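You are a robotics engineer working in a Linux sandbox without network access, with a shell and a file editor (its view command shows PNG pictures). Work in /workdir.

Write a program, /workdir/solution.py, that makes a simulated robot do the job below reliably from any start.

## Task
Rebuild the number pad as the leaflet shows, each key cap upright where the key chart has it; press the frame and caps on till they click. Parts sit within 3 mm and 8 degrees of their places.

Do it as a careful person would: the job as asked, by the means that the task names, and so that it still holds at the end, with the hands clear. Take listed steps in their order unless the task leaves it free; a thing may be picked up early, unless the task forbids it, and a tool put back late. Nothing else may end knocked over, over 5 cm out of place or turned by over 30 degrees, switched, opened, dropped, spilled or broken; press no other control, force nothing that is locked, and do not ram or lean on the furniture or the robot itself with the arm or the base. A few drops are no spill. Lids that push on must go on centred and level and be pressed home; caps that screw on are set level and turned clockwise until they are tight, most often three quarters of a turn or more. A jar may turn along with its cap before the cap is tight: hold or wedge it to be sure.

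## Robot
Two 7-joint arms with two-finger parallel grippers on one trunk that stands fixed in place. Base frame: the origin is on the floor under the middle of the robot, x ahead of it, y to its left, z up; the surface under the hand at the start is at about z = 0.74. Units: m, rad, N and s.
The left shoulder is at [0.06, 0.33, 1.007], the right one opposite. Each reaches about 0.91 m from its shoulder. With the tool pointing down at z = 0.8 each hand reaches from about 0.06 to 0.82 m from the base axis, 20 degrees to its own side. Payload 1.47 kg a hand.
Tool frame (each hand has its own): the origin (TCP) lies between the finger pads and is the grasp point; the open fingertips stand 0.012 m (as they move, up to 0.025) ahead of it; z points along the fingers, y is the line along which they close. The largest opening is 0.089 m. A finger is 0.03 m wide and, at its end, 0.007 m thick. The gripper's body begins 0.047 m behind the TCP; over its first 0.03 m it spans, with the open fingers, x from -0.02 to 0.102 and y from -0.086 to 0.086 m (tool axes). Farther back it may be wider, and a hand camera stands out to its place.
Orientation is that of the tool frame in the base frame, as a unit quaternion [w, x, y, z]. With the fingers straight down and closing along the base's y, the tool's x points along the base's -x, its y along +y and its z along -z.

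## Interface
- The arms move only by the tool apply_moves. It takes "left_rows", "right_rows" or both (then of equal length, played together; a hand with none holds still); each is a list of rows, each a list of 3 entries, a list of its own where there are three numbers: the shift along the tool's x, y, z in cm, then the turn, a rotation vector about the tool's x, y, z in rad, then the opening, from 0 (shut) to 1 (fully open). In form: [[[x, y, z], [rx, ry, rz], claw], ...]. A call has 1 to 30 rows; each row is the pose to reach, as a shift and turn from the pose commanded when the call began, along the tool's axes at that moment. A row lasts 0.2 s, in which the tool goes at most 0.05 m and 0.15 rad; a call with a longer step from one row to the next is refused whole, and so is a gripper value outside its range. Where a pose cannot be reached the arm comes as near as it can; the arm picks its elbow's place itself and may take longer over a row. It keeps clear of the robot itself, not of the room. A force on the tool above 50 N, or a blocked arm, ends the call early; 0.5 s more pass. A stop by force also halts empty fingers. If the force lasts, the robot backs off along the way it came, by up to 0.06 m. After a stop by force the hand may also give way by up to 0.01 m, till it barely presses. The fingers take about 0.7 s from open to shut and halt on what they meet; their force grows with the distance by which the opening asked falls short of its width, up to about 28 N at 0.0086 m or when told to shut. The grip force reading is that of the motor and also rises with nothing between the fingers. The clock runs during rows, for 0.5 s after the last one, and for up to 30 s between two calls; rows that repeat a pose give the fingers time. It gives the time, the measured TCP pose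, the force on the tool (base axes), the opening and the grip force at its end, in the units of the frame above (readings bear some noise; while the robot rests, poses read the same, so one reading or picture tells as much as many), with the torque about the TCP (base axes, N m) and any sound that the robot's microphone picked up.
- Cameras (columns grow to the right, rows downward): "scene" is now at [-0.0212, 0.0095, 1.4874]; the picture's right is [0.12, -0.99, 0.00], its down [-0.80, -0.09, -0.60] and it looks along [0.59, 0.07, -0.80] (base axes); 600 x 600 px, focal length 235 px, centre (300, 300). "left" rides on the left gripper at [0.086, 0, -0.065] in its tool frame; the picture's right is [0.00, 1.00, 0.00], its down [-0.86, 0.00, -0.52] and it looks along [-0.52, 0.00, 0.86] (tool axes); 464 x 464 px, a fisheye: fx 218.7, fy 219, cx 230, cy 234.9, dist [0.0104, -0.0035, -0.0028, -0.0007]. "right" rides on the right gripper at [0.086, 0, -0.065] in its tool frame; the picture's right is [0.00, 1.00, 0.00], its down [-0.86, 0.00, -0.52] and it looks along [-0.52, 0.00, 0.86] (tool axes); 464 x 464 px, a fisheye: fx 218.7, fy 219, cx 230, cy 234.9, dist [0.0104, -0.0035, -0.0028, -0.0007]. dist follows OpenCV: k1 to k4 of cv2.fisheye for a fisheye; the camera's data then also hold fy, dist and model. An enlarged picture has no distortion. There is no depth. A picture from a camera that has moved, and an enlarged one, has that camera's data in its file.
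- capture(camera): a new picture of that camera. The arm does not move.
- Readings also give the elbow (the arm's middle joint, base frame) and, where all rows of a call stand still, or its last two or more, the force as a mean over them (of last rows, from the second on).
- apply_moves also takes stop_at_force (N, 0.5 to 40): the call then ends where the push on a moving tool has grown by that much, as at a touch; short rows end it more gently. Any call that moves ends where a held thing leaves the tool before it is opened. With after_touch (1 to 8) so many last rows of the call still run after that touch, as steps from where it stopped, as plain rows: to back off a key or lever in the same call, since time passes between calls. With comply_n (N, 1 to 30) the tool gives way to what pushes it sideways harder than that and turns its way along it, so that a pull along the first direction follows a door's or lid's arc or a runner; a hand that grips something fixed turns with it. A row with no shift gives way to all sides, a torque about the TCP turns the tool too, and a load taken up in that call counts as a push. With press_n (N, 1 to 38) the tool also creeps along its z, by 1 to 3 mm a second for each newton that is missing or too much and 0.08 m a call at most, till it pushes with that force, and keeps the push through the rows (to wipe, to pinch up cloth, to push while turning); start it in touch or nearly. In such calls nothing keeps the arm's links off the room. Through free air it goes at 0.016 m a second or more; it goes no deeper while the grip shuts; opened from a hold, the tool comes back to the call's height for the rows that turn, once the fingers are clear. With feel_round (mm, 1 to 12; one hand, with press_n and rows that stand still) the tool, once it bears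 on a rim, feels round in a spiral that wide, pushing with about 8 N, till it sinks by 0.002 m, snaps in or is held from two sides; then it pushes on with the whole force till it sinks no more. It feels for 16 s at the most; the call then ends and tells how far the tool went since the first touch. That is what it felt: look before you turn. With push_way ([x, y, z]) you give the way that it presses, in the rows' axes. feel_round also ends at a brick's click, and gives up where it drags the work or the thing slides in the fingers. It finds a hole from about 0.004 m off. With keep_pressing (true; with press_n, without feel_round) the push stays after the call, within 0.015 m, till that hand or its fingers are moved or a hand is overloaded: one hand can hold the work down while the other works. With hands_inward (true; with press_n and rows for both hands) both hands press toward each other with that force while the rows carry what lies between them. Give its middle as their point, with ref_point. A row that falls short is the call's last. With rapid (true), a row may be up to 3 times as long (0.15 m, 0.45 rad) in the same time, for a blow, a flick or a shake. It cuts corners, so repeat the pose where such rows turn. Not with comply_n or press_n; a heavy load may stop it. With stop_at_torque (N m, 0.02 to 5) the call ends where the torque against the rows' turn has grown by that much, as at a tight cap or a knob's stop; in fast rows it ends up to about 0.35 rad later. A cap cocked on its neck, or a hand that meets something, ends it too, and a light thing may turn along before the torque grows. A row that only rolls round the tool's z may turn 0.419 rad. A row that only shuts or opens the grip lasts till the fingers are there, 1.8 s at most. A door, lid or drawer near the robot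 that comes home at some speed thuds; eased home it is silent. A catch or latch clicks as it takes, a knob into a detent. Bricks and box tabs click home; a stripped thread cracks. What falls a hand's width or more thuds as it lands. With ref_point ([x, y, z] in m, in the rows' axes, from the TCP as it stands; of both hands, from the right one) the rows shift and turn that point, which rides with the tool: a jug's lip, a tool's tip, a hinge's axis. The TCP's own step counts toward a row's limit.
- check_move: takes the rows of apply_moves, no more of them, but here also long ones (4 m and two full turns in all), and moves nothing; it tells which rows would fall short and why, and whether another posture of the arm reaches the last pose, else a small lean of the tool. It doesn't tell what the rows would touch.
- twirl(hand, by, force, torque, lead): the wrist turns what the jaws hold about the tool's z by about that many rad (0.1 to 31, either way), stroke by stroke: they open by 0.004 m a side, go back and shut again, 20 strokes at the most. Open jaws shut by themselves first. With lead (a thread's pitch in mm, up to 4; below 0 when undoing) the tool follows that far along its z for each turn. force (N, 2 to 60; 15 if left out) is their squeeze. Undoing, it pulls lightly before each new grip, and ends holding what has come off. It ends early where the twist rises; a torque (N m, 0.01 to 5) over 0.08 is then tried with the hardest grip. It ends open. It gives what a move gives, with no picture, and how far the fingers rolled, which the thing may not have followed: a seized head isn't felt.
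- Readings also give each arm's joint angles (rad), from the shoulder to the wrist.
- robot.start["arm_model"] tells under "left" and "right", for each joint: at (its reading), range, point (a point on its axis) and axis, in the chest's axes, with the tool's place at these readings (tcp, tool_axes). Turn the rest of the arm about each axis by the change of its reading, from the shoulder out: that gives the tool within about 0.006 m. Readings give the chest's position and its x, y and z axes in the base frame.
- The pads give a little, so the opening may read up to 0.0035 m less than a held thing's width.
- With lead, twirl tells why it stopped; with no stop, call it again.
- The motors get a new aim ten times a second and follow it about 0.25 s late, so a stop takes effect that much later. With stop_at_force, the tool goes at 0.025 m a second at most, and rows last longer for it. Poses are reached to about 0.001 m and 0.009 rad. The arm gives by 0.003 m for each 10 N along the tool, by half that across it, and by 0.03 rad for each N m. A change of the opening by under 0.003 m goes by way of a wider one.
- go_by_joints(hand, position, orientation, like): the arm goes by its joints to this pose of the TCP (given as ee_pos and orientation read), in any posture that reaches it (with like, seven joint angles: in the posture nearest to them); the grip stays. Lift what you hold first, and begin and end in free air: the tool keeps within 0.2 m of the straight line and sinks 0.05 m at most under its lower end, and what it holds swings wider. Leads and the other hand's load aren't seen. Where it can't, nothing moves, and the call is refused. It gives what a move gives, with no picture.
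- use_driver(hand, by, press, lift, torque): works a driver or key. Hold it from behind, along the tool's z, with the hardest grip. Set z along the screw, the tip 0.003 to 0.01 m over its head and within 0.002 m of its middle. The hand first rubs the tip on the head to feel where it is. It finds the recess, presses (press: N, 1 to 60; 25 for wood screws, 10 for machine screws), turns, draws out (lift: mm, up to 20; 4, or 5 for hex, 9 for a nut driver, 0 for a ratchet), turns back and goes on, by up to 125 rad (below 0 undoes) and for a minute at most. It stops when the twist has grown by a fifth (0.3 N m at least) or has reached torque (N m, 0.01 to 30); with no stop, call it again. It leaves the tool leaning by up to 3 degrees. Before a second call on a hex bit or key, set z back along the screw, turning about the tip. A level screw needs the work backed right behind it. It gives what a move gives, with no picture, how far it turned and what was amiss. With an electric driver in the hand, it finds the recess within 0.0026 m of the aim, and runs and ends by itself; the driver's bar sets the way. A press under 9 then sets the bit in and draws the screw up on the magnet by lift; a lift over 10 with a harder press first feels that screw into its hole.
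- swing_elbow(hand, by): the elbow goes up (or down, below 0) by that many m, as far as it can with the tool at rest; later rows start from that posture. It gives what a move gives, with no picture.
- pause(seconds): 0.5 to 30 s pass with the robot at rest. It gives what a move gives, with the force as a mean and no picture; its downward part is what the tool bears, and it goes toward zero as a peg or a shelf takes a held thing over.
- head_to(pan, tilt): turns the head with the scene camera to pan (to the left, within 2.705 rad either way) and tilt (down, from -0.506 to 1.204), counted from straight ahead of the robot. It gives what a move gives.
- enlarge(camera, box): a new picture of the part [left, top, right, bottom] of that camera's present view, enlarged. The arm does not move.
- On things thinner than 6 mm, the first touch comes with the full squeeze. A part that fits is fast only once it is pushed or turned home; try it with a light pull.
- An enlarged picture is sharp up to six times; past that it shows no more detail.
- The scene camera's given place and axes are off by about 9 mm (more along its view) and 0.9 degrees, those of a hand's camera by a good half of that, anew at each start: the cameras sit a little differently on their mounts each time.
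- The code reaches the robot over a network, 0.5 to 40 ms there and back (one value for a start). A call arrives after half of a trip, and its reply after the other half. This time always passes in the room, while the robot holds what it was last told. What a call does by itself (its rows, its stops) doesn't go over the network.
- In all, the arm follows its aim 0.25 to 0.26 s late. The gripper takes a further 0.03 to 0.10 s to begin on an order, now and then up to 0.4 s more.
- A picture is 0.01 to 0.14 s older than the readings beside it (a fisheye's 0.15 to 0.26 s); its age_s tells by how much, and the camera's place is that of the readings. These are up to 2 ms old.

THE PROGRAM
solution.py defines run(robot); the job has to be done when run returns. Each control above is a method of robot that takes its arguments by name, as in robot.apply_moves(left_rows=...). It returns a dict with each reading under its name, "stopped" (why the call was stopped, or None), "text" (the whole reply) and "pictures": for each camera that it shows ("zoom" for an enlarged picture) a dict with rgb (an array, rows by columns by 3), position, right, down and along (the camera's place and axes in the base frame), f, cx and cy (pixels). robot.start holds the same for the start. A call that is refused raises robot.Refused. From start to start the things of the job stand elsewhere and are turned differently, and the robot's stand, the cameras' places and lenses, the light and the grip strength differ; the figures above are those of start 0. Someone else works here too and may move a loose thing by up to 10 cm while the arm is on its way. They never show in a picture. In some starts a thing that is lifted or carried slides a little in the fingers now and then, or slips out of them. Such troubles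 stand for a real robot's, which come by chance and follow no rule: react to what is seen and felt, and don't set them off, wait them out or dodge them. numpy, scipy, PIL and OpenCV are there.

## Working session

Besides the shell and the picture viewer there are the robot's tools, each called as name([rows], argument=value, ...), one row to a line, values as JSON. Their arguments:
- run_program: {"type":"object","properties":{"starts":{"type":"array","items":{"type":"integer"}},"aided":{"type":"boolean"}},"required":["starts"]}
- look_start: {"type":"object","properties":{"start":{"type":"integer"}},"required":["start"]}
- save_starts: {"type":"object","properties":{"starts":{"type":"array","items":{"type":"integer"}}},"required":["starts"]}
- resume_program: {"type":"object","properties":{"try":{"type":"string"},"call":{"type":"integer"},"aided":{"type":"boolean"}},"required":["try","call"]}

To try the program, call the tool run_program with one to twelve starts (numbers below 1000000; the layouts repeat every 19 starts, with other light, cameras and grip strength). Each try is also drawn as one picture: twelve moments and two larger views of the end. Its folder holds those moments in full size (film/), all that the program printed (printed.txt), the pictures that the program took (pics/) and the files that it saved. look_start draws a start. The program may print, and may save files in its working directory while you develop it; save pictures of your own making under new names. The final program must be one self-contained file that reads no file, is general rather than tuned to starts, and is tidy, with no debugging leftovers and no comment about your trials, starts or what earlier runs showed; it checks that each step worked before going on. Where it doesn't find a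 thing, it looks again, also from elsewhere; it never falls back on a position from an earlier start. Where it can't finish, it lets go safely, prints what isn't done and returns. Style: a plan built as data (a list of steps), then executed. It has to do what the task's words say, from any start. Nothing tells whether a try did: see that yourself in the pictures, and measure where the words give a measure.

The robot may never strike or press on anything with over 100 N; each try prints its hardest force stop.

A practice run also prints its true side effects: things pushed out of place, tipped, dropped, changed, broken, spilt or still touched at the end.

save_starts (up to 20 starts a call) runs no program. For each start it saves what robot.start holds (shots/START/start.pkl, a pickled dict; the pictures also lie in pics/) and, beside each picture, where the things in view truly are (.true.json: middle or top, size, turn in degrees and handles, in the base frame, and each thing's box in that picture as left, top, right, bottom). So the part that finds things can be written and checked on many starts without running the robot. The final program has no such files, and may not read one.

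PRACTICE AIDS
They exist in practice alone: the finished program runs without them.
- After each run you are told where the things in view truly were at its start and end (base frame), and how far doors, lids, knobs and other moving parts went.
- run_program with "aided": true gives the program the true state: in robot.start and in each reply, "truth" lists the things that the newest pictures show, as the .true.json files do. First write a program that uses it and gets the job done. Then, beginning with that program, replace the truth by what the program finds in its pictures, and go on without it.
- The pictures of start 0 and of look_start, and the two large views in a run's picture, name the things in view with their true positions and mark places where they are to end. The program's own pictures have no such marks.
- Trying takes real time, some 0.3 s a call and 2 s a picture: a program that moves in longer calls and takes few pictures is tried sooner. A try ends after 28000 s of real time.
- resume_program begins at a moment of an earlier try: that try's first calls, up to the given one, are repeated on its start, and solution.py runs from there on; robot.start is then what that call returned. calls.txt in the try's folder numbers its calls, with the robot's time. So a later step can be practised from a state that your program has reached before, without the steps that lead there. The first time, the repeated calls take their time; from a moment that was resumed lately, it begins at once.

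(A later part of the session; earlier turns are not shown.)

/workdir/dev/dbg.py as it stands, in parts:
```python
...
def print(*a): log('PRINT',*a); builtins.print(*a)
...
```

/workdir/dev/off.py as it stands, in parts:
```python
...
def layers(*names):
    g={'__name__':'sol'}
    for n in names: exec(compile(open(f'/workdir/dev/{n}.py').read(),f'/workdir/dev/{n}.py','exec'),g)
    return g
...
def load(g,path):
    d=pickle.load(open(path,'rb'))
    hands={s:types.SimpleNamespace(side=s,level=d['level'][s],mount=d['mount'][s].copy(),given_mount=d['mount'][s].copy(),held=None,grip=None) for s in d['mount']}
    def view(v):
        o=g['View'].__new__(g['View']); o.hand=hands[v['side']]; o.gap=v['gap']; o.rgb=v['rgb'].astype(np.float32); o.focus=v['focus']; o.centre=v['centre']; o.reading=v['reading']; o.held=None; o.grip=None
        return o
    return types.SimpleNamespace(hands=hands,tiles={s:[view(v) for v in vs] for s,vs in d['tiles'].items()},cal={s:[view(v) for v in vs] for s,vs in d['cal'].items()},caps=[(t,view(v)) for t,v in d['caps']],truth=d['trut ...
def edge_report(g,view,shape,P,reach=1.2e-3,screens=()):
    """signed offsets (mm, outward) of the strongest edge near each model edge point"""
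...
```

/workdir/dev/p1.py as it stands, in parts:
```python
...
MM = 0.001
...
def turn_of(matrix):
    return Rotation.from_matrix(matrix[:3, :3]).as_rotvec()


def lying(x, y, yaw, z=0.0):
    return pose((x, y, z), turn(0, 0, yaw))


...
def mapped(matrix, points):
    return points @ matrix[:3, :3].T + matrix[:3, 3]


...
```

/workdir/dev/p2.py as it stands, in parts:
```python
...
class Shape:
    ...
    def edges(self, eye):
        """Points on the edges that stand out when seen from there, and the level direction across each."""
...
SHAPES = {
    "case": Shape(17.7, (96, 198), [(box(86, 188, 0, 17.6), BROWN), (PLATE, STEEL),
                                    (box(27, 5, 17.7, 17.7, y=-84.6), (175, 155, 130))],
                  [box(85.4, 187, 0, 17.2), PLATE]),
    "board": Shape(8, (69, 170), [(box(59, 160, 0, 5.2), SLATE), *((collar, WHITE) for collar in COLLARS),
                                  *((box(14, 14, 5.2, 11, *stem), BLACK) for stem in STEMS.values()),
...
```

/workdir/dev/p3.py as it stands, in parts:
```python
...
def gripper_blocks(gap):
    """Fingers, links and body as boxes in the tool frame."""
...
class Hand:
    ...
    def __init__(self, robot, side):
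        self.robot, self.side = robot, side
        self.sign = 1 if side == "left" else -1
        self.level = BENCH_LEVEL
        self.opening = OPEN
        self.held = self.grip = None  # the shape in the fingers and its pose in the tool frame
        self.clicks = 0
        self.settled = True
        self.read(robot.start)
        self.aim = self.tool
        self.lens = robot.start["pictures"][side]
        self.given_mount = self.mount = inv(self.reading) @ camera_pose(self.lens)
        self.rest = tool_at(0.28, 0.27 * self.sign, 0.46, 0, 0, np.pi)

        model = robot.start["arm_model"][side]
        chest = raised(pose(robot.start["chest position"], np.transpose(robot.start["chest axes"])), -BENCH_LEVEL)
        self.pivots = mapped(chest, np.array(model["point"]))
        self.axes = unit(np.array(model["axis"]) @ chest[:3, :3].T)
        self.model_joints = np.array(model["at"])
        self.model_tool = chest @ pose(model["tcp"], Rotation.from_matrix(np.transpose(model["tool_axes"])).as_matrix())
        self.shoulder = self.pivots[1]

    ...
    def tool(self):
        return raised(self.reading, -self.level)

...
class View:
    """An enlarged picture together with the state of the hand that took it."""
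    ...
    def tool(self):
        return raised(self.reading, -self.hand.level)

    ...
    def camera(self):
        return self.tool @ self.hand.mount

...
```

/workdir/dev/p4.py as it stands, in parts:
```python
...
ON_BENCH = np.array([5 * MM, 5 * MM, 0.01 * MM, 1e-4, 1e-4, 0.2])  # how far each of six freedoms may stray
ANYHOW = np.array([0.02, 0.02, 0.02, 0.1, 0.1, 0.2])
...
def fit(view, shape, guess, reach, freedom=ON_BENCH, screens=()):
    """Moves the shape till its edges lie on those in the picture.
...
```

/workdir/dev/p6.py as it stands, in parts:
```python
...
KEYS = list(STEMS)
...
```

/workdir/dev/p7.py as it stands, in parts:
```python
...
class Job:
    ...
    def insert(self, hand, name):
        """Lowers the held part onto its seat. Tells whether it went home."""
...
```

```bash
cd /workdir && head -60 runs/017_start28/log.txt; cat runs/017_start28/printed.txt; ls runs/017_start28
```

```text
  14.2 #9     rec ['case'] [436.    0.4] ('case', 1.84, array([ 11.5,  -7.6, -13.4,  -0.7,   0.3,  -5.3])) grain 1.46
  32.7 #25     apply_moves STOP stopped in row 7 (right hand): the force on the tool changed by as much as was asked; the commanded pose now l []
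  54.6 #44     mount right [  3.    4.3 -22.9  -0.1   0.   -0. ] miss 0.97
  54.6 #44     mount right [  2.9   4.3 -22.9  -0.1   0.    0. ] miss 1.01
  54.6 #44     mount right [  3.1   4.4 -23.   -0.1  -0.   -0. ] miss 0.41
  68.2 #52     apply_moves STOP stopped in row 15 (left hand): the force on the tool changed by as much as was asked; the commanded pose now l []
  84.6 #66     mount left [ 1.9  2.6 -9.9  0.2 -0.2 -0.2] miss 0.46
  84.6 #66     mount left [ 2.   2.6 -9.9  0.2 -0.2 -0.2] miss 0.44
  84.6 #66     mount left [  1.9   3.3 -10.5   0.3  -0.2  -0.2] miss 0.34
  92.4 #72     rec ['case'] [432.2  -8.1] ('case', 1.72, array([ 3.5, -2.5, -0. ,  0. ,  0. , -4.9])) grain 1.43
  92.4 #73     rec ['board'] [600.2 107.9] ('board', 1.72, array([-4.2,  0.5, -0. , -0. ,  0. , -3.1])) grain 0.71
  92.4 #74     rec ['frame'] [584.6 255.4] ('frame', 1.69, array([-1.7,  1.8, -0. , -0. , -0. , -3.2])) grain 0.79
  92.4 #75     rec ['7', '8'] [ 392.8 -121.2] ('2', 1.07, array([  3.1,   5.1,   0. ,  -0. ,   0. , 124. ])) grain 1.14
  92.4 #76     rec ['7', '8'] [ 623.6 -108.6] ('3', 1.09, array([-0.6,  5.7,  0. , -0. , -0. ,  3.2])) grain 0.65
  92.4 #77     rec ['7', '8'] [618.6 -67.8] ('7', 1.12, array([-0.5,  3.9,  0. ,  0. , -0. , 23.8])) grain 0.65
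  92.4 #78     rec ['7', '8'] [685.1 -26.1] ('5', 1.13, array([  -1.6,    3.7,    0. ,    0. ,    0. , -114.1])) grain 0.61
  92.4 #79     rec ['7', '8'] [575.1 -19.8] ('6', 1.1, array([ -0. ,   4. ,   0. ,   0. ,  -0. , 166.1])) grain 0.55
  92.4 #80     rec ['7', '8'] [639.9 -21.1] ('8', 1.13, array([  -1.2,    3.6,    0. ,   -0. ,    0. , -111.4])) grain 0.56
  92.4 #81     rec ['7', '8'] [712.3  71.4] ('4', 1.13, array([ -2.4,   2.8,   0. ,  -0. ,  -0. , 142.6])) grain 0.46
  92.4 #82     rec ['7', '8'] [704.6 410.4] None grain 0.38
  92.4 #83     rec ['7', '8'] [411.1 439.1] None grain 0.45
  92.4 #84     rec ['7', '8'] [428.5 476.8] None grain 0.46
  92.4 #85     rec ['7', '8'] [401.  481.3] None grain 0.49
  92.4 #86     rec ['7', '8'] [361.  502.1] None grain 0.54
 114.5 #91     rec ['7', '8'] [ 589.7 -356.6] ('1', 1.14, array([   0.2,    5. ,   -0. ,    0. ,   -0. , -130. ])) grain 0.63
 114.5 #92     rec ['7', '8'] [ 432.5 -267.5] ('+', 1.04, array([ 4.8,  6.8, -0. , -0. ,  0. , -2.8])) grain 1.27
 114.5 #93     rec ['7', '8'] [ 552.1 -191.5] ('DEL', 1.11, array([ 0.5,  2.5, -0. , -0. , -0. , 93.6])) grain 0.48
 114.5 #94     rec ['7', '8'] [ 657.5 -166.5] ('0', 1.15, array([-1.5,  2. ,  0. , -0. ,  0. , 15.1])) grain 0.45
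 114.5 #95     rec ['7', '8'] [ 471.  -153.4] ('ENTER', 1.13, array([  1.2,   2.2,  -0. ,  -0. ,   0. , 165.3])) grain 0.48
 114.5 #96     rec ['7', '8'] [ 588.6 -161.1] ('9', 1.13, array([ -0.3,   2.4,   0. ,   0. ,   0. , -16.7])) grain 0.42
 132.1 #104 PICK board left cost 1.1 rank 0.0 final [600.7 112. ]
 141.3 #111     rec ['board'] [600.7 112. ] ('board', 1.66, array([-0.2, -0.5, -0. ,  0. ,  0. ,  0. ])) grain 0.46
 149.7 #117   picked True gap 59.2
 153.7 #122   pad share 0.93 [ 1.1  0.3 -0.   0.   0.  -0. ] grain 1.13
 156.0 #125   grip share 0.96 [ 0.3 -0.9  0.5  0.4 -0.2 -0.4] gap 59.2
 158.9 #127     apply_moves STOP stopped in row 6 (left hand): the force on the tool changed by as much as was asked; the commanded pose now li []
 162.7 #132   grip share 0.93 [ 0.2 -1.2  0.2  0.4  0.1 -0.3] gap 59.2
 166.5 #135     apply_moves STOP stopped in row 7 (left hand): the force on the tool changed by as much as was asked; the commanded pose now li []
 170.3 #140   grip share 0.96 [ 0.3 -0.9  0.6  0.5 -0.3 -0.4] gap 59.2
 175.3 #143     apply_moves STOP stopped in row 11 (left hand): the force on the tool changed by as much as was asked; the commanded pose now l []
 176.3 #144   inserted board True [ 1.  -0.4  0.2  0.2 -0.1  0.1]
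 181.9 #151   home board True ('0.97', array([ 0.3, -0.1, -0. ,  0. , -0. ,  0.1]))
 181.9 #151 PICK frame left cost 0.7 rank 0.0 final [582.3 254.3]
 186.2 #156     rec ['frame'] [582.3 254.3] ('frame', 1.7, array([-0.4,  1.1, -0. , -0. , -0. , -0.1])) grain 0.56
 194.7 #162   picked True gap 85.8
 199.7 #166   pad share 0.94 [ 0.9  0.2 -0.  -0.   0.   0.2] grain 1.74
 201.8 #169   grip share 0.94 [-0.3  0.4 -0.8 -0.  -0.1 -0.1] gap 85.8
 206.7 #171     apply_moves   ['heard: snap']
 207.7 #172   inserted frame True [-1.1  0.8 -0.1 -0.1 -0.3  0.1]
 214.1 #179   home frame True ('0.97', array([-0.6,  0.5, -0. , -0. , -0. , -0.1]))
 214.1 #179 PICK 7 right cost 3.5 rank 0.5 final [618.1 -64. ]
 228.3 #190     rec ['7', '8'] [618.1 -64. ] ('7', 1.17, array([ 1.7, -0.4, -0. ,  0. , -0. ,  1.4])) grain 0.17
 239.4 #200   picked False gap 29.9
 239.4 #200 PICK 7 right cost 2.9 rank 0.5 final [619.8 -63.6]
 245.4 #204     rec ['7', '8'] [619.8 -63.6] ('7', 1.17, array([-0. , -0.3, -0. ,  0. ,  0. , -0.8])) grain 0.18
 255.2 #212   picked False gap 30.0
 255.2 #212 PICK 7 right cost 3.3 rank 1.5 final [619.9 -63.9]
 257.1 #215     rec ['7', '8'] [619.9 -63.9] ('7', 1.16, array([ 0.1, -0. , -0. ,  0. , -0. ,  0.2])) grain 0.18
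 259.4 #217     align off [-0.   0.1 -0.9]
 266.6 #223   picked False gap 24.8
Trouble while trying to press on the cap 7: 7 could not be gripped.
Trouble while trying to press on the cap 7: 7 could not be gripped.
Trouble while trying to press on the cap 8: 8 could not be gripped.
Trouble while trying to press on the cap 9: 9 could not be gripped.
Trouble while trying to press on the cap 9: 9 could not be gripped.
Trouble while trying to press on the cap 9: 9 could not be gripped.
Trouble while trying to press on the cap 9: 9 could not be gripped.
Trouble while trying to press on the cap 9: 9 could not be gripped.
Trouble while trying to press on the cap 9: 9 could not be gripped.
Not done: press on the cap 9; press on the cap 4; press on the cap 5; press on the cap 6; press on the cap 1; press on the cap 2; press on the cap 3; press on the cap 0; press on the cap +; press on the cap DEL; press on the cap ENTER.
calls.txt
film
film.png
log.txt
pics
printed.txt
solution.py
views.pkl
```

```bash
cd /workdir && ls shots/4 shots/4/pics 2>/dev/null; python3 - <<'E'
import json,glob
for s in (4,9):
    f=glob.glob(f'shots/{s}/**/*scene*.true.json',recursive=True)[0]
    t=json.load(open(f))
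    print(type(t))
    for x in (t if isinstance(t,list) else t.get('things',t)):
        print(s,{k:v for k,v in x.items() if k not in('box',)})
E
sed -n 108,136p runs/017_start23/calls.txt | cut -c1-260
```

```text
shots/4:
pics
start.pkl

shots/4/pics:
000_left.json
000_left.png
000_left.true.json
000_right.json
000_right.png
000_right.true.json
000_scene.json
000_scene.png
000_scene.true.json
<class 'dict'>
4 {'name': 'keypad case', 'centre': [0.596, -0.01, 0.753], 'size': [0.086, 0.188, 0.026], 'yaw': -90.0, 'tilt': 0, 'foot_top_z': [0.74, 0.766]}
4 {'name': 'switch board', 'centre': [0.613, 0.088, 0.746], 'size': [0.059, 0.16, 0.011], 'yaw': -91.0, 'tilt': 0, 'foot_top_z': [0.74, 0.751]}
4 {'name': 'top frame', 'centre': [0.521, 0.234, 0.752], 'size': [0.086, 0.188, 0.025], 'yaw': -96.0, 'tilt': 0, 'foot_top_z': [0.74, 0.765]}
4 {'name': 'key cap', 'centre': [0.738, -0.017, 0.746], 'size': [0.018, 0.018, 0.013], 'yaw': -55.0, 'tilt': 0, 'foot_top_z': [0.74, 0.753]}
4 {'name': 'key cap', 'centre': [0.534, -0.152, 0.746], 'size': [0.018, 0.018, 0.013], 'yaw': -19.0, 'tilt': 0, 'foot_top_z': [0.74, 0.753]}
4 {'name': 'key cap', 'centre': [0.452, -0.151, 0.746], 'size': [0.018, 0.018, 0.013], 'yaw': 111.0, 'tilt': 0, 'foot_top_z': [0.74, 0.753]}
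4 {'name': 'key cap', 'centre': [0.675, 0.208, 0.746], 'size': [0.018, 0.018, 0.013], 'yaw': -76.0, 'tilt': 0, 'foot_top_z': [0.74, 0.753]}
4 {'name': 'key cap', 'centre': [0.481, -0.248, 0.746], 'size': [0.018, 0.018, 0.013], 'yaw': 134.0, 'tilt': 0, 'foot_top_z': [0.74, 0.753]}
4 {'name': 'key cap', 'centre': [0.652, -0.287, 0.746], 'size': [0.018, 0.018, 0.013], 'yaw': 139.0, 'tilt': 0, 'foot_top_z': [0.74, 0.753]}
4 {'name': 'key cap', 'centre': [0.569, -0.092, 0.746], 'size': [0.018, 0.018, 0.013], 'yaw': -7.0, 'tilt': 0, 'foot_top_z': [0.74, 0.753]}
4 {'name': 'key cap', 'centre': [0.473, -0.07, 0.746], 'size': [0.018, 0.018, 0.013], 'yaw': 100.0, 'tilt': 0, 'foot_top_z': [0.74, 0.753]}
4 {'name': 'key cap', 'centre': [0.45, 0.008, 0.746], 'size': [0.018, 0.018, 0.013], 'yaw': -163.0, 'tilt': 0, 'foot_top_z': [0.74, 0.753]}
4 {'name': 'key cap', 'centre': [0.627, -0.136, 0.746], 'size': [0.018, 0.018, 0.013], 'yaw': 130.0, 'tilt': 0, 'foot_top_z': [0.74, 0.753]}
4 {'name': 'key cap', 'centre': [0.623, 0.147, 0.746], 'size': [0.018, 0.018, 0.013], 'yaw': 161.0, 'tilt': 0, 'foot_top_z': [0.74, 0.753]}
4 {'name': 'key cap', 'centre': [0.565, -0.212, 0.746], 'size': [0.018, 0.018, 0.013], 'yaw': -25.0, 'tilt': 0, 'foot_top_z': [0.74, 0.753]}
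4 {'name': 'key cap', 'centre': [0.669, -0.115, 0.746], 'size': [0.057, 0.018, 0.013], 'yaw': -100.0, 'tilt': 0, 'foot_top_z': [0.74, 0.753]}
<class 'dict'>
9 {'name': 'keypad case', 'centre': [0.43, -0.013, 0.753], 'size': [0.086, 0.188, 0.026], 'yaw': -94.0, 'tilt': 0, 'foot_top_z': [0.74, 0.766]}
9 {'name': 'switch board', 'centre': [0.601, 0.112, 0.746], 'size': [0.059, 0.16, 0.011], 'yaw': -93.0, 'tilt': 0, 'foot_top_z': [0.74, 0.751]}
9 {'name': 'top frame', 'centre': [0.581, 0.254, 0.752], 'size': [0.086, 0.188, 0.025], 'yaw': 69.0, 'tilt': 0, 'foot_top_z': [0.74, 0.765]}
9 {'name': 'key cap', 'centre': [0.62, -0.064, 0.746], 'size': [0.018, 0.018, 0.013], 'yaw': 24.0, 'tilt': 0, 'foot_top_z': [0.74, 0.753]}
9 {'name': 'key cap', 'centre': [0.64, -0.017, 0.746], 'size': [0.018, 0.018, 0.013], 'yaw': -111.0, 'tilt': 0, 'foot_top_z': [0.74, 0.753]}
9 {'name': 'key cap', 'centre': [0.589, -0.159, 0.746], 'size': [0.018, 0.018, 0.013], 'yaw': -17.0, 'tilt': 0, 'foot_top_z': [0.74, 0.753]}
9 {'name': 'key cap', 'centre': [0.711, 0.075, 0.746], 'size': [0.018, 0.018, 0.013], 'yaw': 142.0, 'tilt': 0, 'foot_top_z': [0.74, 0.753]}
9 {'name': 'key cap', 'centre': [0.685, -0.022, 0.746], 'size': [0.018, 0.018, 0.013], 'yaw': -115.0, 'tilt': 0, 'foot_top_z': [0.74, 0.753]}
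9 {'name': 'key cap', 'centre': [0.577, -0.016, 0.746], 'size': [0.018, 0.018, 0.013], 'yaw': 166.0, 'tilt': 0, 'foot_top_z': [0.74, 0.753]}
9 {'name': 'key cap', 'centre': [0.592, -0.352, 0.746], 'size': [0.018, 0.018, 0.013], 'yaw': -130.0, 'tilt': 0, 'foot_top_z': [0.74, 0.753]}
9 {'name': 'key cap', 'centre': [0.398, -0.118, 0.746], 'size': [0.018, 0.018, 0.013], 'yaw': 123.0, 'tilt': 0, 'foot_top_z': [0.74, 0.753]}
9 {'name': 'key cap', 'centre': [0.625, -0.103, 0.746], 'size': [0.018, 0.018, 0.013], 'yaw': 3.0, 'tilt': 0, 'foot_top_z': [0.74, 0.753]}
9 {'name': 'key cap', 'centre': [0.657, -0.164, 0.746], 'size': [0.018, 0.018, 0.013], 'yaw': 14.0, 'tilt': 0, 'foot_top_z': [0.74, 0.753]}
9 {'name': 'key cap', 'centre': [0.438, -0.262, 0.746], 'size': [0.018, 0.018, 0.013], 'yaw': -3.0, 'tilt': 0, 'foot_top_z': [0.74, 0.753]}
9 {'name': 'key cap', 'centre': [0.554, -0.19, 0.746], 'size': [0.018, 0.018, 0.013], 'yaw': 94.0, 'tilt': 0, 'foot_top_z': [0.74, 0.753]}
9 {'name': 'key cap', 'centre': [0.473, -0.153, 0.746], 'size': [0.057, 0.018, 0.013], 'yaw': 166.0, 'tilt': 0, 'foot_top_z': [0.74, 0.753]}
108 143.7 s pause
109 144.8 s apply_moves
110 145.7 s go_by_joints
111 146.5 s go_by_joints
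112 147.5 s pause
113 147.6 s enlarge
114 148.8 s go_by_joints
115 149.8 s pause
116 149.8 s enlarge
117 150.9 s apply_moves
118 152.8 s apply_moves
119 153.8 s pause
120 154.9 s apply_moves
121 155.6 s apply_moves
122 156.7 s pause
123 156.7 s enlarge
124 157.8 s apply_moves
125 159.8 s apply_moves
126 160.8 s pause
127 162.0 s apply_moves
128 162.7 s apply_moves
129 163.7 s pause
130 163.8 s enlarge
131 164.9 s apply_moves
132 166.6 s apply_moves
133 167.7 s pause
134 168.9 s apply_moves
135 170.0 s pause
136 171.1 s apply_moves
```

```bash
cd /workdir && cat > dev/vw.py <<'E'
"""offline helpers for views.pkl of debug runs"""
import pickle,types,json,glob,sys
import numpy as np,cv2
from off import layers
g=layers('p1','p2','p3','p4','p5','p6','p7'); globals().update({k:v for k,v in g.items() if not k.startswith('__')})
np.set_printoptions(precision=2,suppress=True,linewidth=200)
def six(M): return np.r_[M[:3,3]*1000,np.degrees(turn_of(M))]
def views(run):
    out=[]
    for d in pickle.load(open(f'/workdir/runs/{run}/views.pkl','rb')):
        o=View.__new__(View); o.hand=types.SimpleNamespace(side=d['side'],level=d['level'],mount=d['mount'],given_mount=d['mount'])
        o.gap=d['gap']; o.rgb=d['rgb'].astype(np.float32); o.focus=d['focus']; o.centre=d['centre']; o.reading=d['reading']; o.d=d
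        out.append(o)
    return out
def truth(start):
    t=json.load(open(f'/workdir/shots/{start%19}/pics/000_scene.true.json')); t=t.get('things',t)
    return {n:lying(*x['centre'][:2],np.radians(x['yaw'])) for n,x in zip(['case','board','frame']+KEYS,t)}
def overlay(v,items,scale=2):
    im=cv2.resize(v.rgb.astype(np.uint8),None,fx=scale,fy=scale,interpolation=cv2.INTER_CUBIC)
    for shape,P,col in items:
        pts,_=shape.edges(mapped(inv(P),v.camera[:3,3])); l=mapped(inv(v.camera)@P,pts)
        for p in (l[:,:2]/l[:,2:]*v.focus+v.centre+0.5)*scale-0.5: cv2.circle(im,tuple(np.round(p*16).astype(int)),16,col,-1,cv2.LINE_AA,4)
    return im
def save(name,ims,cols=2):
    h=max(i.shape[0] for i in ims); w=max(i.shape[1] for i in ims); rows=-(-len(ims)//cols)
    o=np.zeros((rows*h,cols*w,3),np.uint8)
    for k,i in enumerate(ims): o[k//cols*h:k//cols*h+i.shape[0],k%cols*w:k%cols*w+i.shape[1]]=i
    cv2.imwrite(name,o[...,::-1])
E
cat > /tmp/a.py <<'E'
import sys; sys.path.insert(0,'/workdir/dev')
from vw import *
for run,s in (('017_start23',23),('017_start28',28)):
    V=views(run); T=truth(s); print(run,T['case'][:2,3]*1000)
    for i,v in enumerate(V):
        d=v.d
        if d['who'][-1:]==['picture_of'] and d['who'][-2] in('check_pad','calibrate') and d['call']<340:
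            sh=SHAPES['case']
            scr=[(v.tool,gripper_blocks(v.gap))]+([(v.tool@d['grip'],SHAPES[d['held']].blocks)] if d['held'] else [])
            if d['who'][-2]=='check_pad':
                P,share=fit(v,sh,d['places']['case'],2.5*MM,ON_BENCH,scr); Q,sq=fit(v,sh,P,2.5*MM,ANYHOW,scr)
                print(i,d['call'],d['side'],d['held'],v.rgb.shape,'f %.0f'%v.focus,v.centre,'thought',six(d['places']['case'])[[0,1,5]],'fit',six(P)[[0,1,5]],'%.2f'%share,'free',six(Q))
E
python3 /tmp/a.py
```

```text
017_start23 [596. -10.]
35 113 left board (464, 464, 3) f 160 [119.8 343.9] thought [598.86 -11.61 -89.77] fit [598.38 -10.32 -90.18] 0.85 free [598.68  -8.7    1.8    1.62   0.95 -89.64]
63 194 right board (464, 464, 3) f 167 [358.6 358.6] thought [598.77 -11.51 -89.84] fit [595.63  -9.99 -90.18] 1.00 free [595.63  -8.92   1.32   0.05   0.89 -90.57]
67 228 left frame (464, 464, 3) f 108 [231.8 231.8] thought [595.63  -9.99 -90.18] fit [596.49 -10.42 -89.18] 0.71 free [596.68 -11.35  -0.61   1.87   1.55 -89.88]
73 290 left 7 (464, 464, 3) f 160 [343.7 119.9] thought [595.76 -10.8  -89.95] fit [597.84 -13.48 -88.97] 0.70 free [600.21  -9.51   5.25   2.71   0.47 -88.78]
77 327 right 8 (464, 464, 3) f 148 [317.5 317.5] thought [595.83 -11.05 -89.68] fit [597.3  -10.15 -90.38] 0.66 free [597.62 -10.65  -1.41   0.68   0.22 -89.86]
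017_start28 [430. -13.]
37 122 left board (464, 464, 3) f 170 [ 99.3 364.3] thought [429.71 -11.68 -94.89] fit [429.88 -12.84 -94.94] 0.93 free [429.88 -12.65   0.18   0.63   0.38 -94.85]
43 166 left frame (464, 464, 3) f 108 [231.8 231.8] thought [429.88 -12.84 -94.94] fit [430.32 -13.26 -94.71] 0.86 free [430.07 -10.76   2.78  -0.44   1.49 -95.95]
```

```bash
cd /workdir && cat > /tmp/a.py <<'E'
import sys; sys.path.insert(0,'/workdir/dev')
from vw import *
V=views('017_start23'); T=truth(23)
ims=[]
for i in (35,63):
    v=V[i]; ims.append(overlay(v,[(SHAPES['case'],T['case'],(255,0,0))]))
for i in (36,73):
    v=V[i]; ims.append(overlay(v,[(SHAPES['case'],T['case'],(255,0,0))]))
save('/tmp/o.png',ims)
E
python3 /tmp/a.py
```

```text
(no output)
```

View /tmp/o.png

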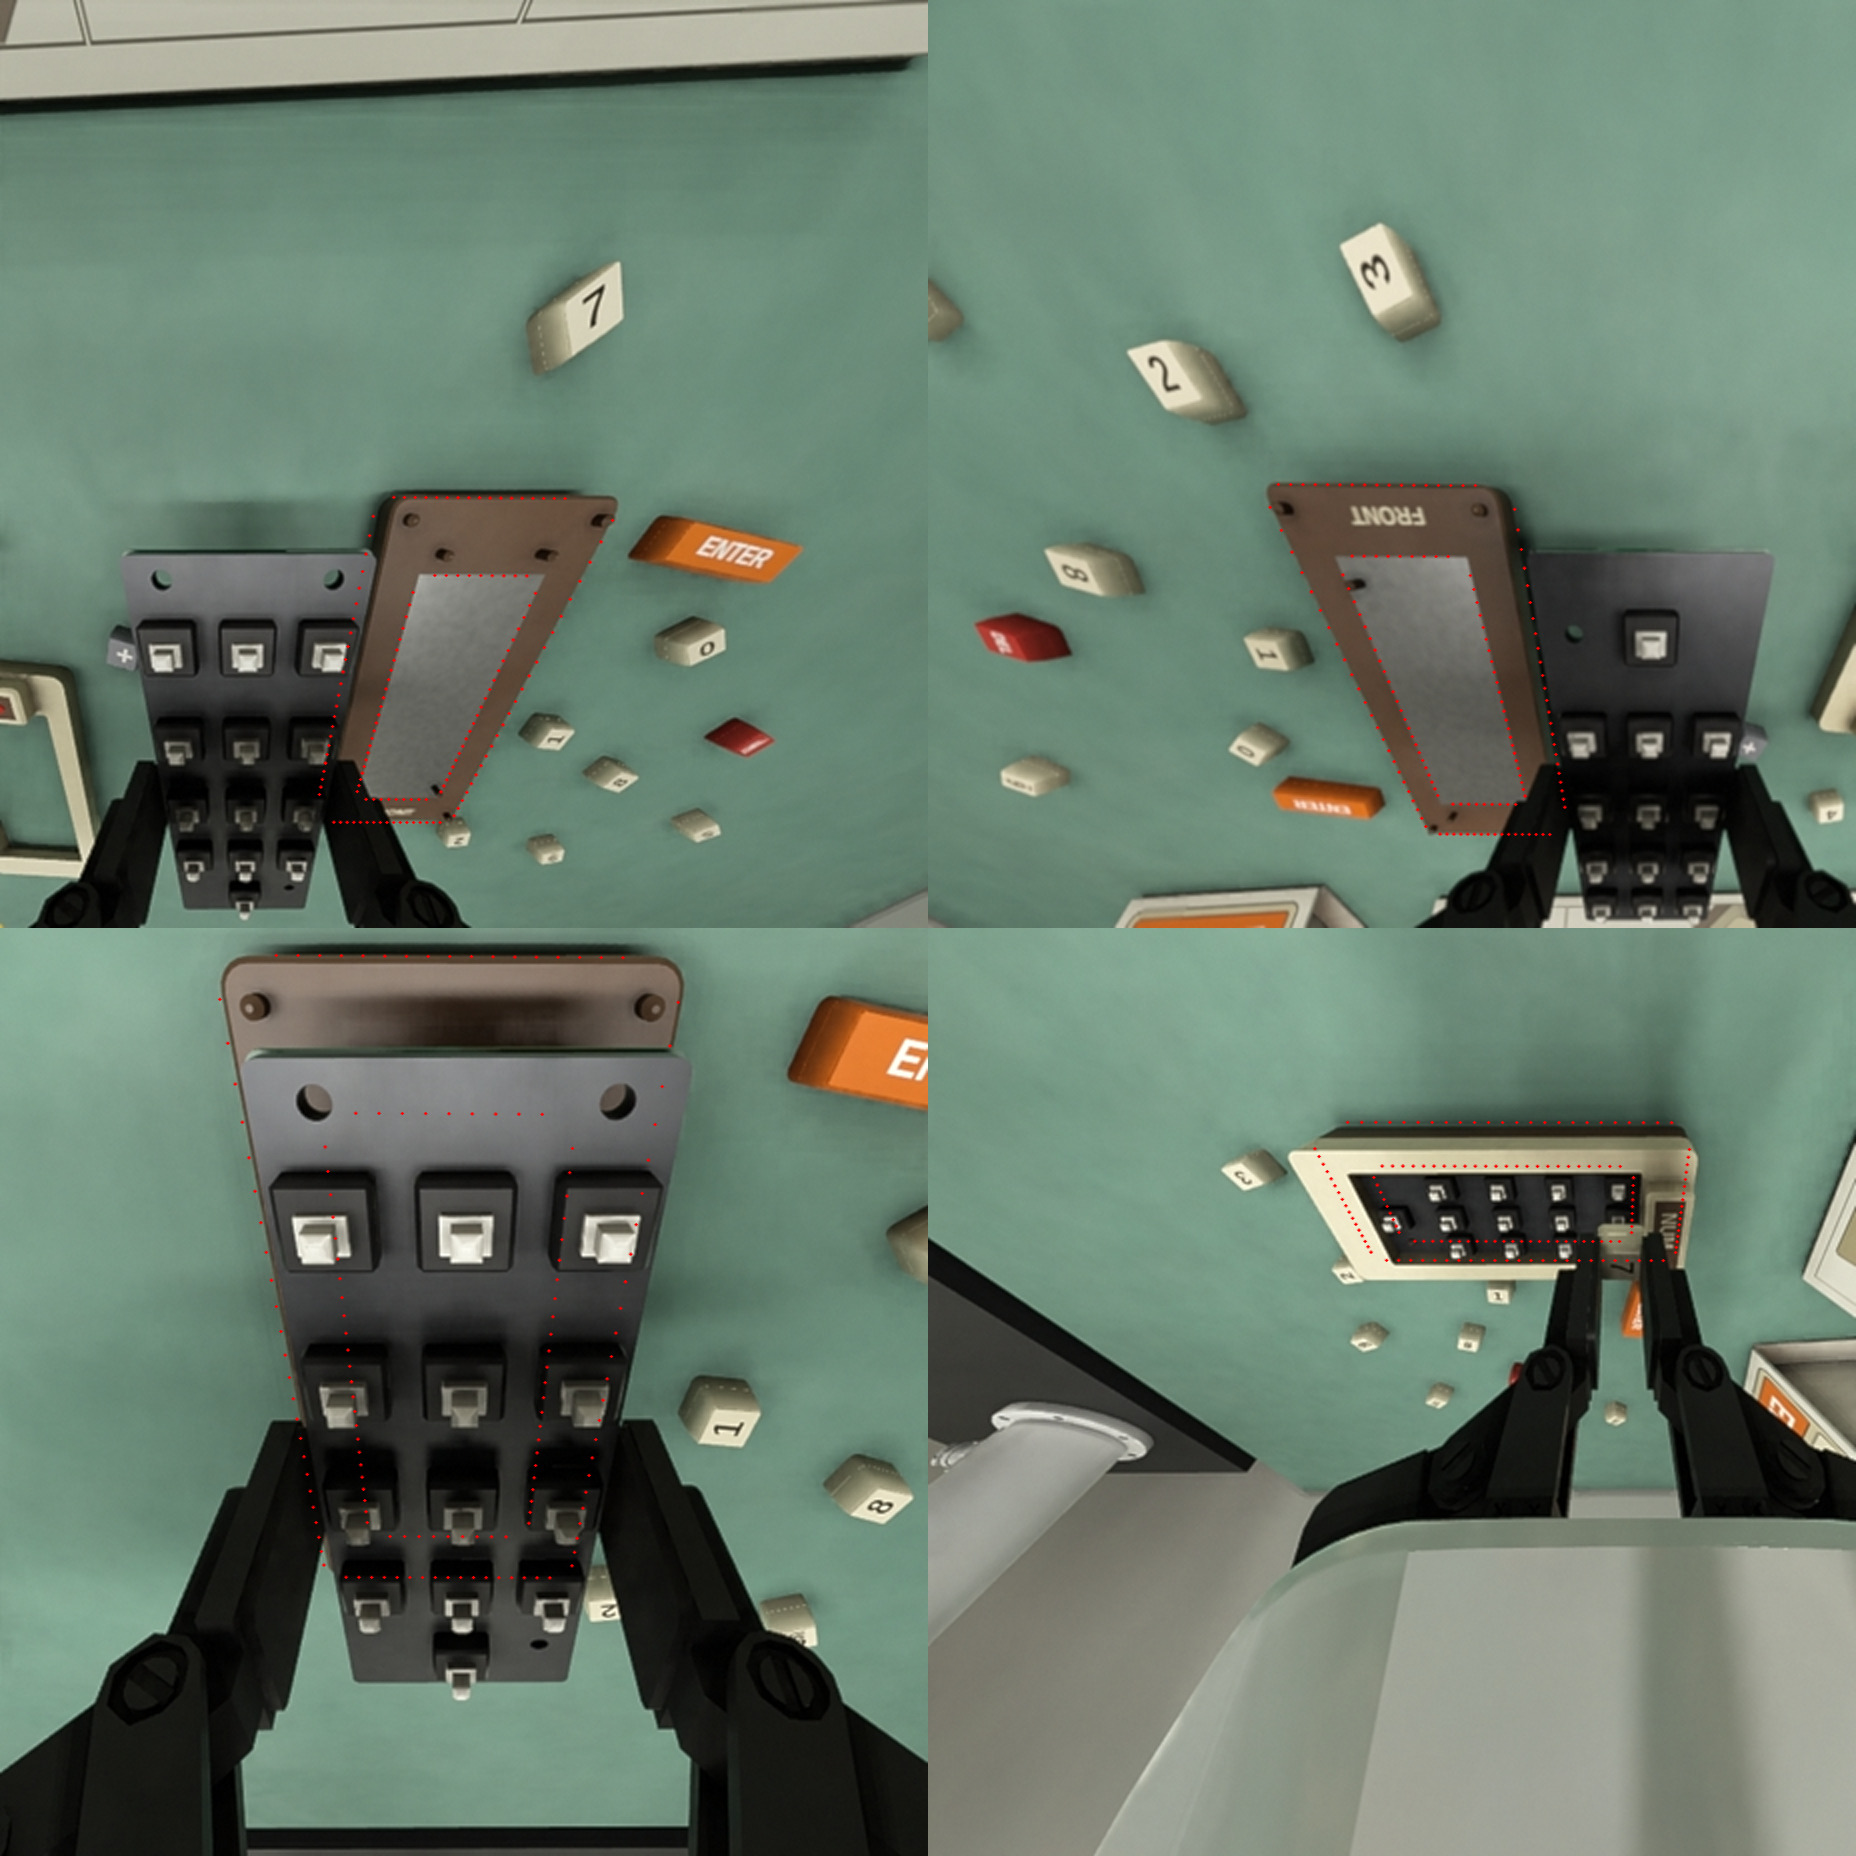

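```bash
cd /workdir && cat > /tmp/a.py <<'E'
import sys; sys.path.insert(0,'/workdir/dev')
from vw import *
from off import edge_report
V=views('017_start23'); T=truth(23); sh=SHAPES['case']
for i in (35,36,37,38,63,64):
    v=V[i]; d=v.d
    scr=[(v.tool,gripper_blocks(v.gap))]+([(v.tool@d['grip'],SHAPES[d['held']].blocks)] if d['held'] else [])
    P,share=fit(v,sh,T['case'],2.5*MM,ON_BENCH,scr); print(i,d['who'],'f %.0f'%v.focus,six(P)[[0,1,5]],share,'eye',v.camera[:3,3]*1000,'tool',six(v.tool)[:3])
    pts,ac,off,st,ang=edge_report(g,v,sh,T['case'],4e-3,scr)
    for key in sorted({(round(float(p@np.abs(a)),1),tuple(a),round(p[2],1)) for p,a in zip(pts,ac)}):
        m=(np.abs((pts*np.abs(ac)).sum(1)-key[0])<0.1)&(ac==key[1]).all(1)
        print('    ',key[0],np.array(key[1]),key[2],m.sum(),'off %.2f +- %.2f'%(np.median(off[m]),off[m].std()),'ang %.0f'%ang[m].mean())
# box mapping
import pickle
lens=pickle.load(open('shots/4/start.pkl','rb'))['pictures']
print({k:(v['f'],v['cx'],v['cy'],v.get('dist')) for k,v in lens.items()})
E
python3 /tmp/a.py; ls runs/017_start23/pics | head; cat runs/017_start23/pics/$(ls runs/017_start23/pics | grep json | sed -n 8p)
```

```text
35 ['insert', 'check_pad', 'picture_of'] f 160 [596.57 -10.34 -90.06] 0.9731241326583059 eye [689.8   89.4  155.38] tool [598.5  88.1  94.4]
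     -93.5 [-0. -1. -0.] 17.2 6 off -1.92 +- 0.50 ang -54
     -70.2 [-0. -1. -0.] 17.7 8 off -1.58 +- 1.06 ang -50
     -42.7 [-1. -0. -0.] 0.0 2 off -1.67 +- 0.00 ang 20
     -26.1 [-1. -0. -0.] 17.7 22 off -0.50 +- 0.99 ang 28
     26.1 [1. 0. 0.] 17.7 24 off 0.33 +- 0.76 ang -42
     42.7 [1. 0. 0.] 17.2 24 off -0.33 +- 0.76 ang -46
     66.0 [0. 1. 0.] 17.7 9 off 0.50 +- 0.09 ang 11
36 ['insert', 'check_grip', 'picture_of'] f 283 [596. -10. -90.] 0.0 eye [690.2  -10.62 135.57] tool [598.9 -11.9  74.6]
     -42.7 [-1. -0. -0.] 17.2 13 off -0.67 +- 0.93 ang -20
     42.7 [1. 0. 0.] 17.2 2 off 0.75 +- 0.08 ang -20
37 ['insert', 'check_grip', 'picture_of'] f 279 [596. -10. -90.] 0.0 eye [690.03 -10.56 134.99] tool [598.6 -11.4  74.2]
     -42.7 [-1. -0. -0.] 17.2 6 off -0.25 +- 1.38 ang -20
     42.7 [1. 0. 0.] 17.2 2 off 0.25 +- 0.42 ang -20
38 ['insert', 'check_grip', 'picture_of'] f 280 [596.   -10.89 -89.63] 1.0 eye [690.36  -9.58 135.27] tool [599.  -11.   74.4]
     -42.7 [-1. -0. -0.] 17.2 14 off -0.75 +- 1.09 ang -20
     42.7 [1. 0. 0.] 17.2 2 off -0.83 +- 1.67 ang -20
63 ['insert', 'check_pad', 'picture_of'] f 167 [595.6   -9.94 -90.19] 0.9821428571428571 eye [511.77  88.   164.52] tool [598.4  88.3  94.8]
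     -93.5 [-0. -1. -0.] 17.2 17 off 0.50 +- 0.08 ang -4
     -70.2 [-0. -1. -0.] 17.7 9 off -0.17 +- 0.00 ang 5
     -42.7 [-1. -0. -0.] 0.0 2 off -0.67 +- 0.00 ang 19
     -26.1 [-1. -0. -0.] 17.7 23 off 0.17 +- 0.69 ang 26
     26.1 [1. 0. 0.] 17.7 24 off 0.17 +- 0.19 ang -40
     42.7 [1. 0. 0.] 17.2 24 off -0.33 +- 0.22 ang -44
     66.0 [0. 1. 0.] 17.7 6 off 0.50 +- 0.28 ang -46
     93.5 [0. 1. 0.] 17.2 7 off -0.67 +- 0.17 ang -50
64 ['insert', 'check_grip', 'picture_of'] f 286 [596.11 -10.   -90.44] 0.9666666666666667 eye [512.49 -11.6  143.95] tool [599.1 -11.3  74.2]
     -42.7 [-1. -0. -0.] 17.2 17 off 0.00 +- 0.86 ang -19
     42.7 [1. 0. 0.] 17.2 2 off -1.50 +- 0.00 ang -18
{'scene': (619.8, 300.0, 300.0, None), 'right': (218.7, 230.0, 234.9, array([ 0.01, -0.  , -0.  , -0.  ])), 'left': (218.7, 230.0, 234.9, array([ 0.01, -0.  , -0.  , -0.  ]))}
000_left.json
000_left.png
000_right.json
000_right.png
000_scene.json
000_scene.png
010_zoom.json
010_zoom.png
011_zoom.json
011_zoom.png
{"position": [0.5874, -0.0443, 0.9542], "right": [-0.984, 0.1777, -0.0055], "down": [0.1493, 0.843, 0.5167], "along": [0.0964, 0.5076, -0.8562], "f": 148.2, "cx": 317.6, "cy": 317.6, "age_s": 0.208}
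```

```bash
cd /workdir && cp solution.py /tmp/sol_keep.py && cat > solution.py <<'E'
import numpy as np
def run(robot):
    L=robot.start["pictures"]["left"]; print({k:v for k,v in L.items() if k!='rgb'})
    for box in ([180,185,280,285],[130,185,330,285],[130,215,330,255],[300,100,400,200],[300,150,400,200],[300,60,360,260],[30,35,430,435],[60,65,400,405],[100,100,360,360],[220,225,240,245],[330,225,350,245],[330,330,460,460],[400,200,464,264],[420,200,500,280],[100.5,150.25,200.5,250.25],[100,150,200,250]):
        try:
            r=robot.enlarge(camera="left",box=box); z=r["pictures"]["zoom"]
            print(box,z['rgb'].shape,z['f'],z['cx'],z['cy'],'x %.3f %.3f y %.3f %.3f'%(-z['cx']/z['f'],(z['rgb'].shape[1]-z['cx'])/z['f'],-z['cy']/z['f'],(z['rgb'].shape[0]-z['cy'])/z['f']),r['text'][:160].replace('\n',' | '))
        except robot.Refused as e: print(box,e)
E
```

```text
(no output)
```

run_program(starts=[0])

```text
start 0: the program ran to its end; ended at 0 s after 16 calls; force stops 0; side effects: none; picture: runs/018_start0/film.png
truly, at the start (base frame, m): keypad case middle [0.614, 0.051, 0.753], turned -101.0 degrees; switch board middle [0.631, 0.184, 0.746], turned -85.0 degrees; top frame middle [0.549, 0.303, 0.752], turned 105.0 degrees; key cap middle [0.631, -0.082, 0.746], turned -151.0 degrees; key cap middle [0.376, 0.048, 0.746], turned -123.0 degrees; key cap middle [0.729, -0.062, 0.746], turned 35.0 degrees; key cap middle [0.441, -0.023, 0.746], turned 64.0 degrees; key cap middle [0.581, -0.043, 0.746], turned -78.0 degrees; key cap middle [0.746, 0.159, 0.746], turned 175.0 degrees; key cap middle [0.448, -0.167, 0.746], turned 141.0 degrees; key cap middle [0.701, -0.127, 0.746], turned -107.0 degrees; key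 cap middle [0.519, -0.158, 0.746], turned 81.0 degrees; key cap middle [0.684, -0.185, 0.746], turned 37.0 degrees; key cap middle [0.444, 0.059, 0.746], turned -155.0 degrees; key cap middle [0.467, 0.178, 0.746], turned -4.0 degrees; key cap middle [0.584, -0.123, 0.746], turned 78.0 degrees
truly, at the end (base frame, m): keypad case middle [0.614, 0.051, 0.753], turned -101.0 degrees; switch board middle [0.631, 0.184, 0.746], turned -85.0 degrees; top frame middle [0.549, 0.303, 0.752], turned 105.0 degrees; key cap middle [0.631, -0.082, 0.746], turned -151.0 degrees; key cap middle [0.376, 0.048, 0.746], turned -123.0 degrees; key cap middle [0.729, -0.062, 0.746], turned 35.0 degrees; key cap middle [0.441, -0.023, 0.746], turned 64.0 degrees; key cap middle [0.581, -0.043, 0.746], turned -78.0 degrees; key cap middle [0.746, 0.159, 0.746], turned 175.0 degrees; key cap middle [0.448, -0.167, 0.746], turned 141.0 degrees; key cap middle [0.701, -0.127, 0.746], turned -107.0 degrees; key cap middle [0.519, -0.158, 0.746], turned 81.0 degrees; key cap middle [0.684, -0.185, 0.746], turned 37.0 degrees; key cap middle [0.444, 0.059, 0.746], turned -155.0 degrees; key cap middle [0.467, 0.178, 0.746], turned -4.0 degrees; key cap middle [0.584, -0.123, 0.746], turned 78.0 degrees
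{'position': array([0.3553, 0.1398, 1.0724]), 'right': array([6.e-04, 1.e+00, 1.e-04]), 'down': array([ 8.566e-01, -6.000e-04,  5.160e-01]), 'along': array([ 5.160e-01, -3.000e-04, -8.566e-01]), 'f': 218.7, 'cx': 230.0, 'cy': 234.9, 'fy': 219.0, 'dist': array([ 0.0104, -0.0035, -0.0028, -0.0007]), 'model': 'fisheye', 'age_s': 0.204}
[180, 185, 280, 285] (464, 464, 3) 981.0 231.8 231.2 x -0.236 0.237 y -0.236 0.237 4.49 times; it has an f, cx and cy of its own
[130, 185, 330, 285] (464, 464, 3) 463.6 231.8 231.7 x -0.500 0.501 y -0.500 0.501 2.12 times; it has an f, cx and cy of its own
[130, 215, 330, 255] (464, 464, 3) 471.0 231.8 231.6 x -0.492 0.493 y -0.492 0.493 2.15 times; it has an f, cx and cy of its own
[300, 100, 400, 200] (464, 464, 3) 542.4 -181.5 532.6 x 0.335 1.190 y -0.982 -0.126 2.48 times; it has an f, cx and cy of its own
[300, 150, 400, 200] (464, 464, 3) 648.6 -216.9 455.5 x 0.334 1.050 y -0.702 0.013 2.97 times; it has an f, cx and cy of its own
[300, 60, 360, 260] (464, 464, 3) 341.5 19.0 419.3 x -0.056 1.303 y -1.228 0.131 1.56 times; it has an f, cx and cy of its own
[30, 35, 430, 435] (464, 464, 3) 108.2 231.8 231.8 x -2.142 2.146 y -2.142 2.146 0.49 times; it has an f, cx and cy of its own
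[60, 65, 400, 405] (464, 464, 3) 167.9 231.8 231.6 x -1.381 1.383 y -1.379 1.384 0.77 times; it has an f, cx and cy of its own
[100, 100, 360, 360] (464, 464, 3) 292.2 231.8 243.4 x -0.793 0.795 y -0.833 0.755 1.34 times; it has an f, cx and cy of its own
[220, 225, 240, 245] (464, 464, 3) 1730.9 231.8 230.8 x -0.134 0.134 y -0.133 0.135 7.91 times; it has an f, cx and cy of its own
[330, 225, 350, 245] (464, 464, 3) 1730.9 -720.9 230.8 x 0.416 0.685 y -0.133 0.135 7.91 times; it has an f, cx and cy of its own
[330, 330, 460, 460] (464, 464, 3) 282.2 -141.4 -141.4 x 0.501 2.145 y 0.501 2.145 1.29 times; it has an f, cx and cy of its own
[400, 200, 464, 264] (464, 464, 3) 531.0 -519.2 244.3 x 0.978 1.852 y -0.460 0.414 2.43 times; it has an f, cx and cy of its own
[420, 200, 500, 280] 500 is not a number from 0 to 464
[100.5, 150.25, 200.5, 250.25] (464, 464, 3) 805.5 573.2 387.1 x -0.712 -0.136 y -0.481 0.095 3.68 times; it has an f, cx and cy of its own
[100, 150, 200, 250] (464, 464, 3) 803.8 574.9 387.9 x -0.715 -0.138 y -0.483 0.095 3.68 times; it has an f, cx and cy of its own
```

```bash
cd /workdir && cp /tmp/sol_keep.py solution.py; cat > /tmp/a.py <<'E'
import sys; sys.path.insert(0,'/workdir/dev')
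from vw import *
V=views('017_start23'); ims=[]
for i,v in enumerate(V):
    d=v.d
    if d['who'][-2:]==['check_grip','picture_of'] and d['held'] in KEYS:
        sh=SHAPES[d['held']]; P=v.tool@d['grip']
        im=overlay(v,[(sh,P,(255,0,0))],1)
        for ring in sh.legend:
            l=mapped(inv(v.camera)@P,np.insert(ring,2,sh.face,1)); cv2.polylines(im,[np.round((l[:,:2]/l[:,2:]*v.focus+v.centre)*16).astype(np.int32)],True,(0,255,0),1,cv2.LINE_AA,4)
        cv2.putText(im,f"{d['side']} {d['held']} {np.round(six(d['grip'])[:3],1)} {np.sign(d['grip'][1,1])}",(5,20),0,0.5,(255,255,0))
        ims.append(im)
save('/tmp/o.png',ims[:12],4)
E
python3 /tmp/a.py; sed -n 150,260p runs/017_start23/log.txt | grep -E "grip share|inserted|home"
```

```text
 578.5 #486   home 6 True ('0.91', array([ 0. , -0.2, -0. ,  0. , -0. ,  0.9]))
 621.9 #516   grip share 0.97 [-0.   0.5 -0.2 -0.3  0.9 -0.2] gap 17.7
 627.4 #520   inserted 1 True [ 0.2 -0.2  0.6 -0.3 -0.1  0.2]
 633.8 #527   home 1 True ('1.00', array([-0.3, -0. , -0. , -0. , -0. ,  0.8]))
 676.8 #562   grip share 1.00 [ 0.  -1.1 -0.4 -0.3 -0.6 -0.1] gap 17.4
 682.0 #566   inserted 2 False [ 0.1  0.4  2.6 -0.  -0.   0.1]
 693.3 #578   home 2 True ('0.89', array([-0.2, -0.1, -0. , -0. , -0. ,  0.2]))
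 710.1 #593   grip share 0.98 [ 0.7  1.  -0.3  0.2  0.7  0.2] gap 17.6
 717.8 #600   inserted 3 False [0.2 0.5 1.2 0.1 0.  0.1]
 729.5 #612   home 3 True ('0.91', array([-0. ,  0.1, -0. ,  0. , -0. ,  1.7]))
 747.5 #626   grip share 0.98 [ 1.3  1.  -0.5  0.5  0.8  0.2] gap 17.6
 755.3 #633   inserted 0 True [ 0.3  0.7 -0.4  0.4 -0.1 -0.1]
 761.0 #640   home 0 True ('1.00', array([0.1, 1.2, 0. , 0. , 0. , 1.2]))
 785.8 #661   grip share 0.97 [-0.2  1.3 -0.3  0.   0.7  0.2] gap 17.5
 791.5 #665   inserted + False [ 0.   0.4  0.9 -0.1 -0.   0.1]
 803.3 #677   home + True ('0.89', array([ 0.1,  0.7,  0. , -0. ,  0. ,  1.3]))
 827.6 #697   grip share 0.97 [ 0.8  1.  -0.3  0.2  0.7  0.2] gap 17.5
 833.9 #702   inserted DEL False [ 0.3 -0.   0.5 -0.2 -0.2 -0.1]
 846.0 #714   home DEL True ('0.90', array([-0.3,  1.1, -0. ,  0. , -0. ,  0.1]))
 864.3 #730   grip share 0.98 [-0.3 -1.  -0.4 -0.3 -0.4 -0.2] gap 17.9
 869.6 #734   inserted ENTER False [ 0.2  0.2  2.4  0.  -0.1 -0.2]
 881.4 #746   home ENTER True ('1.00', array([ 0.1,  0. , -0. , -0. , -0. , -0.1]))
```

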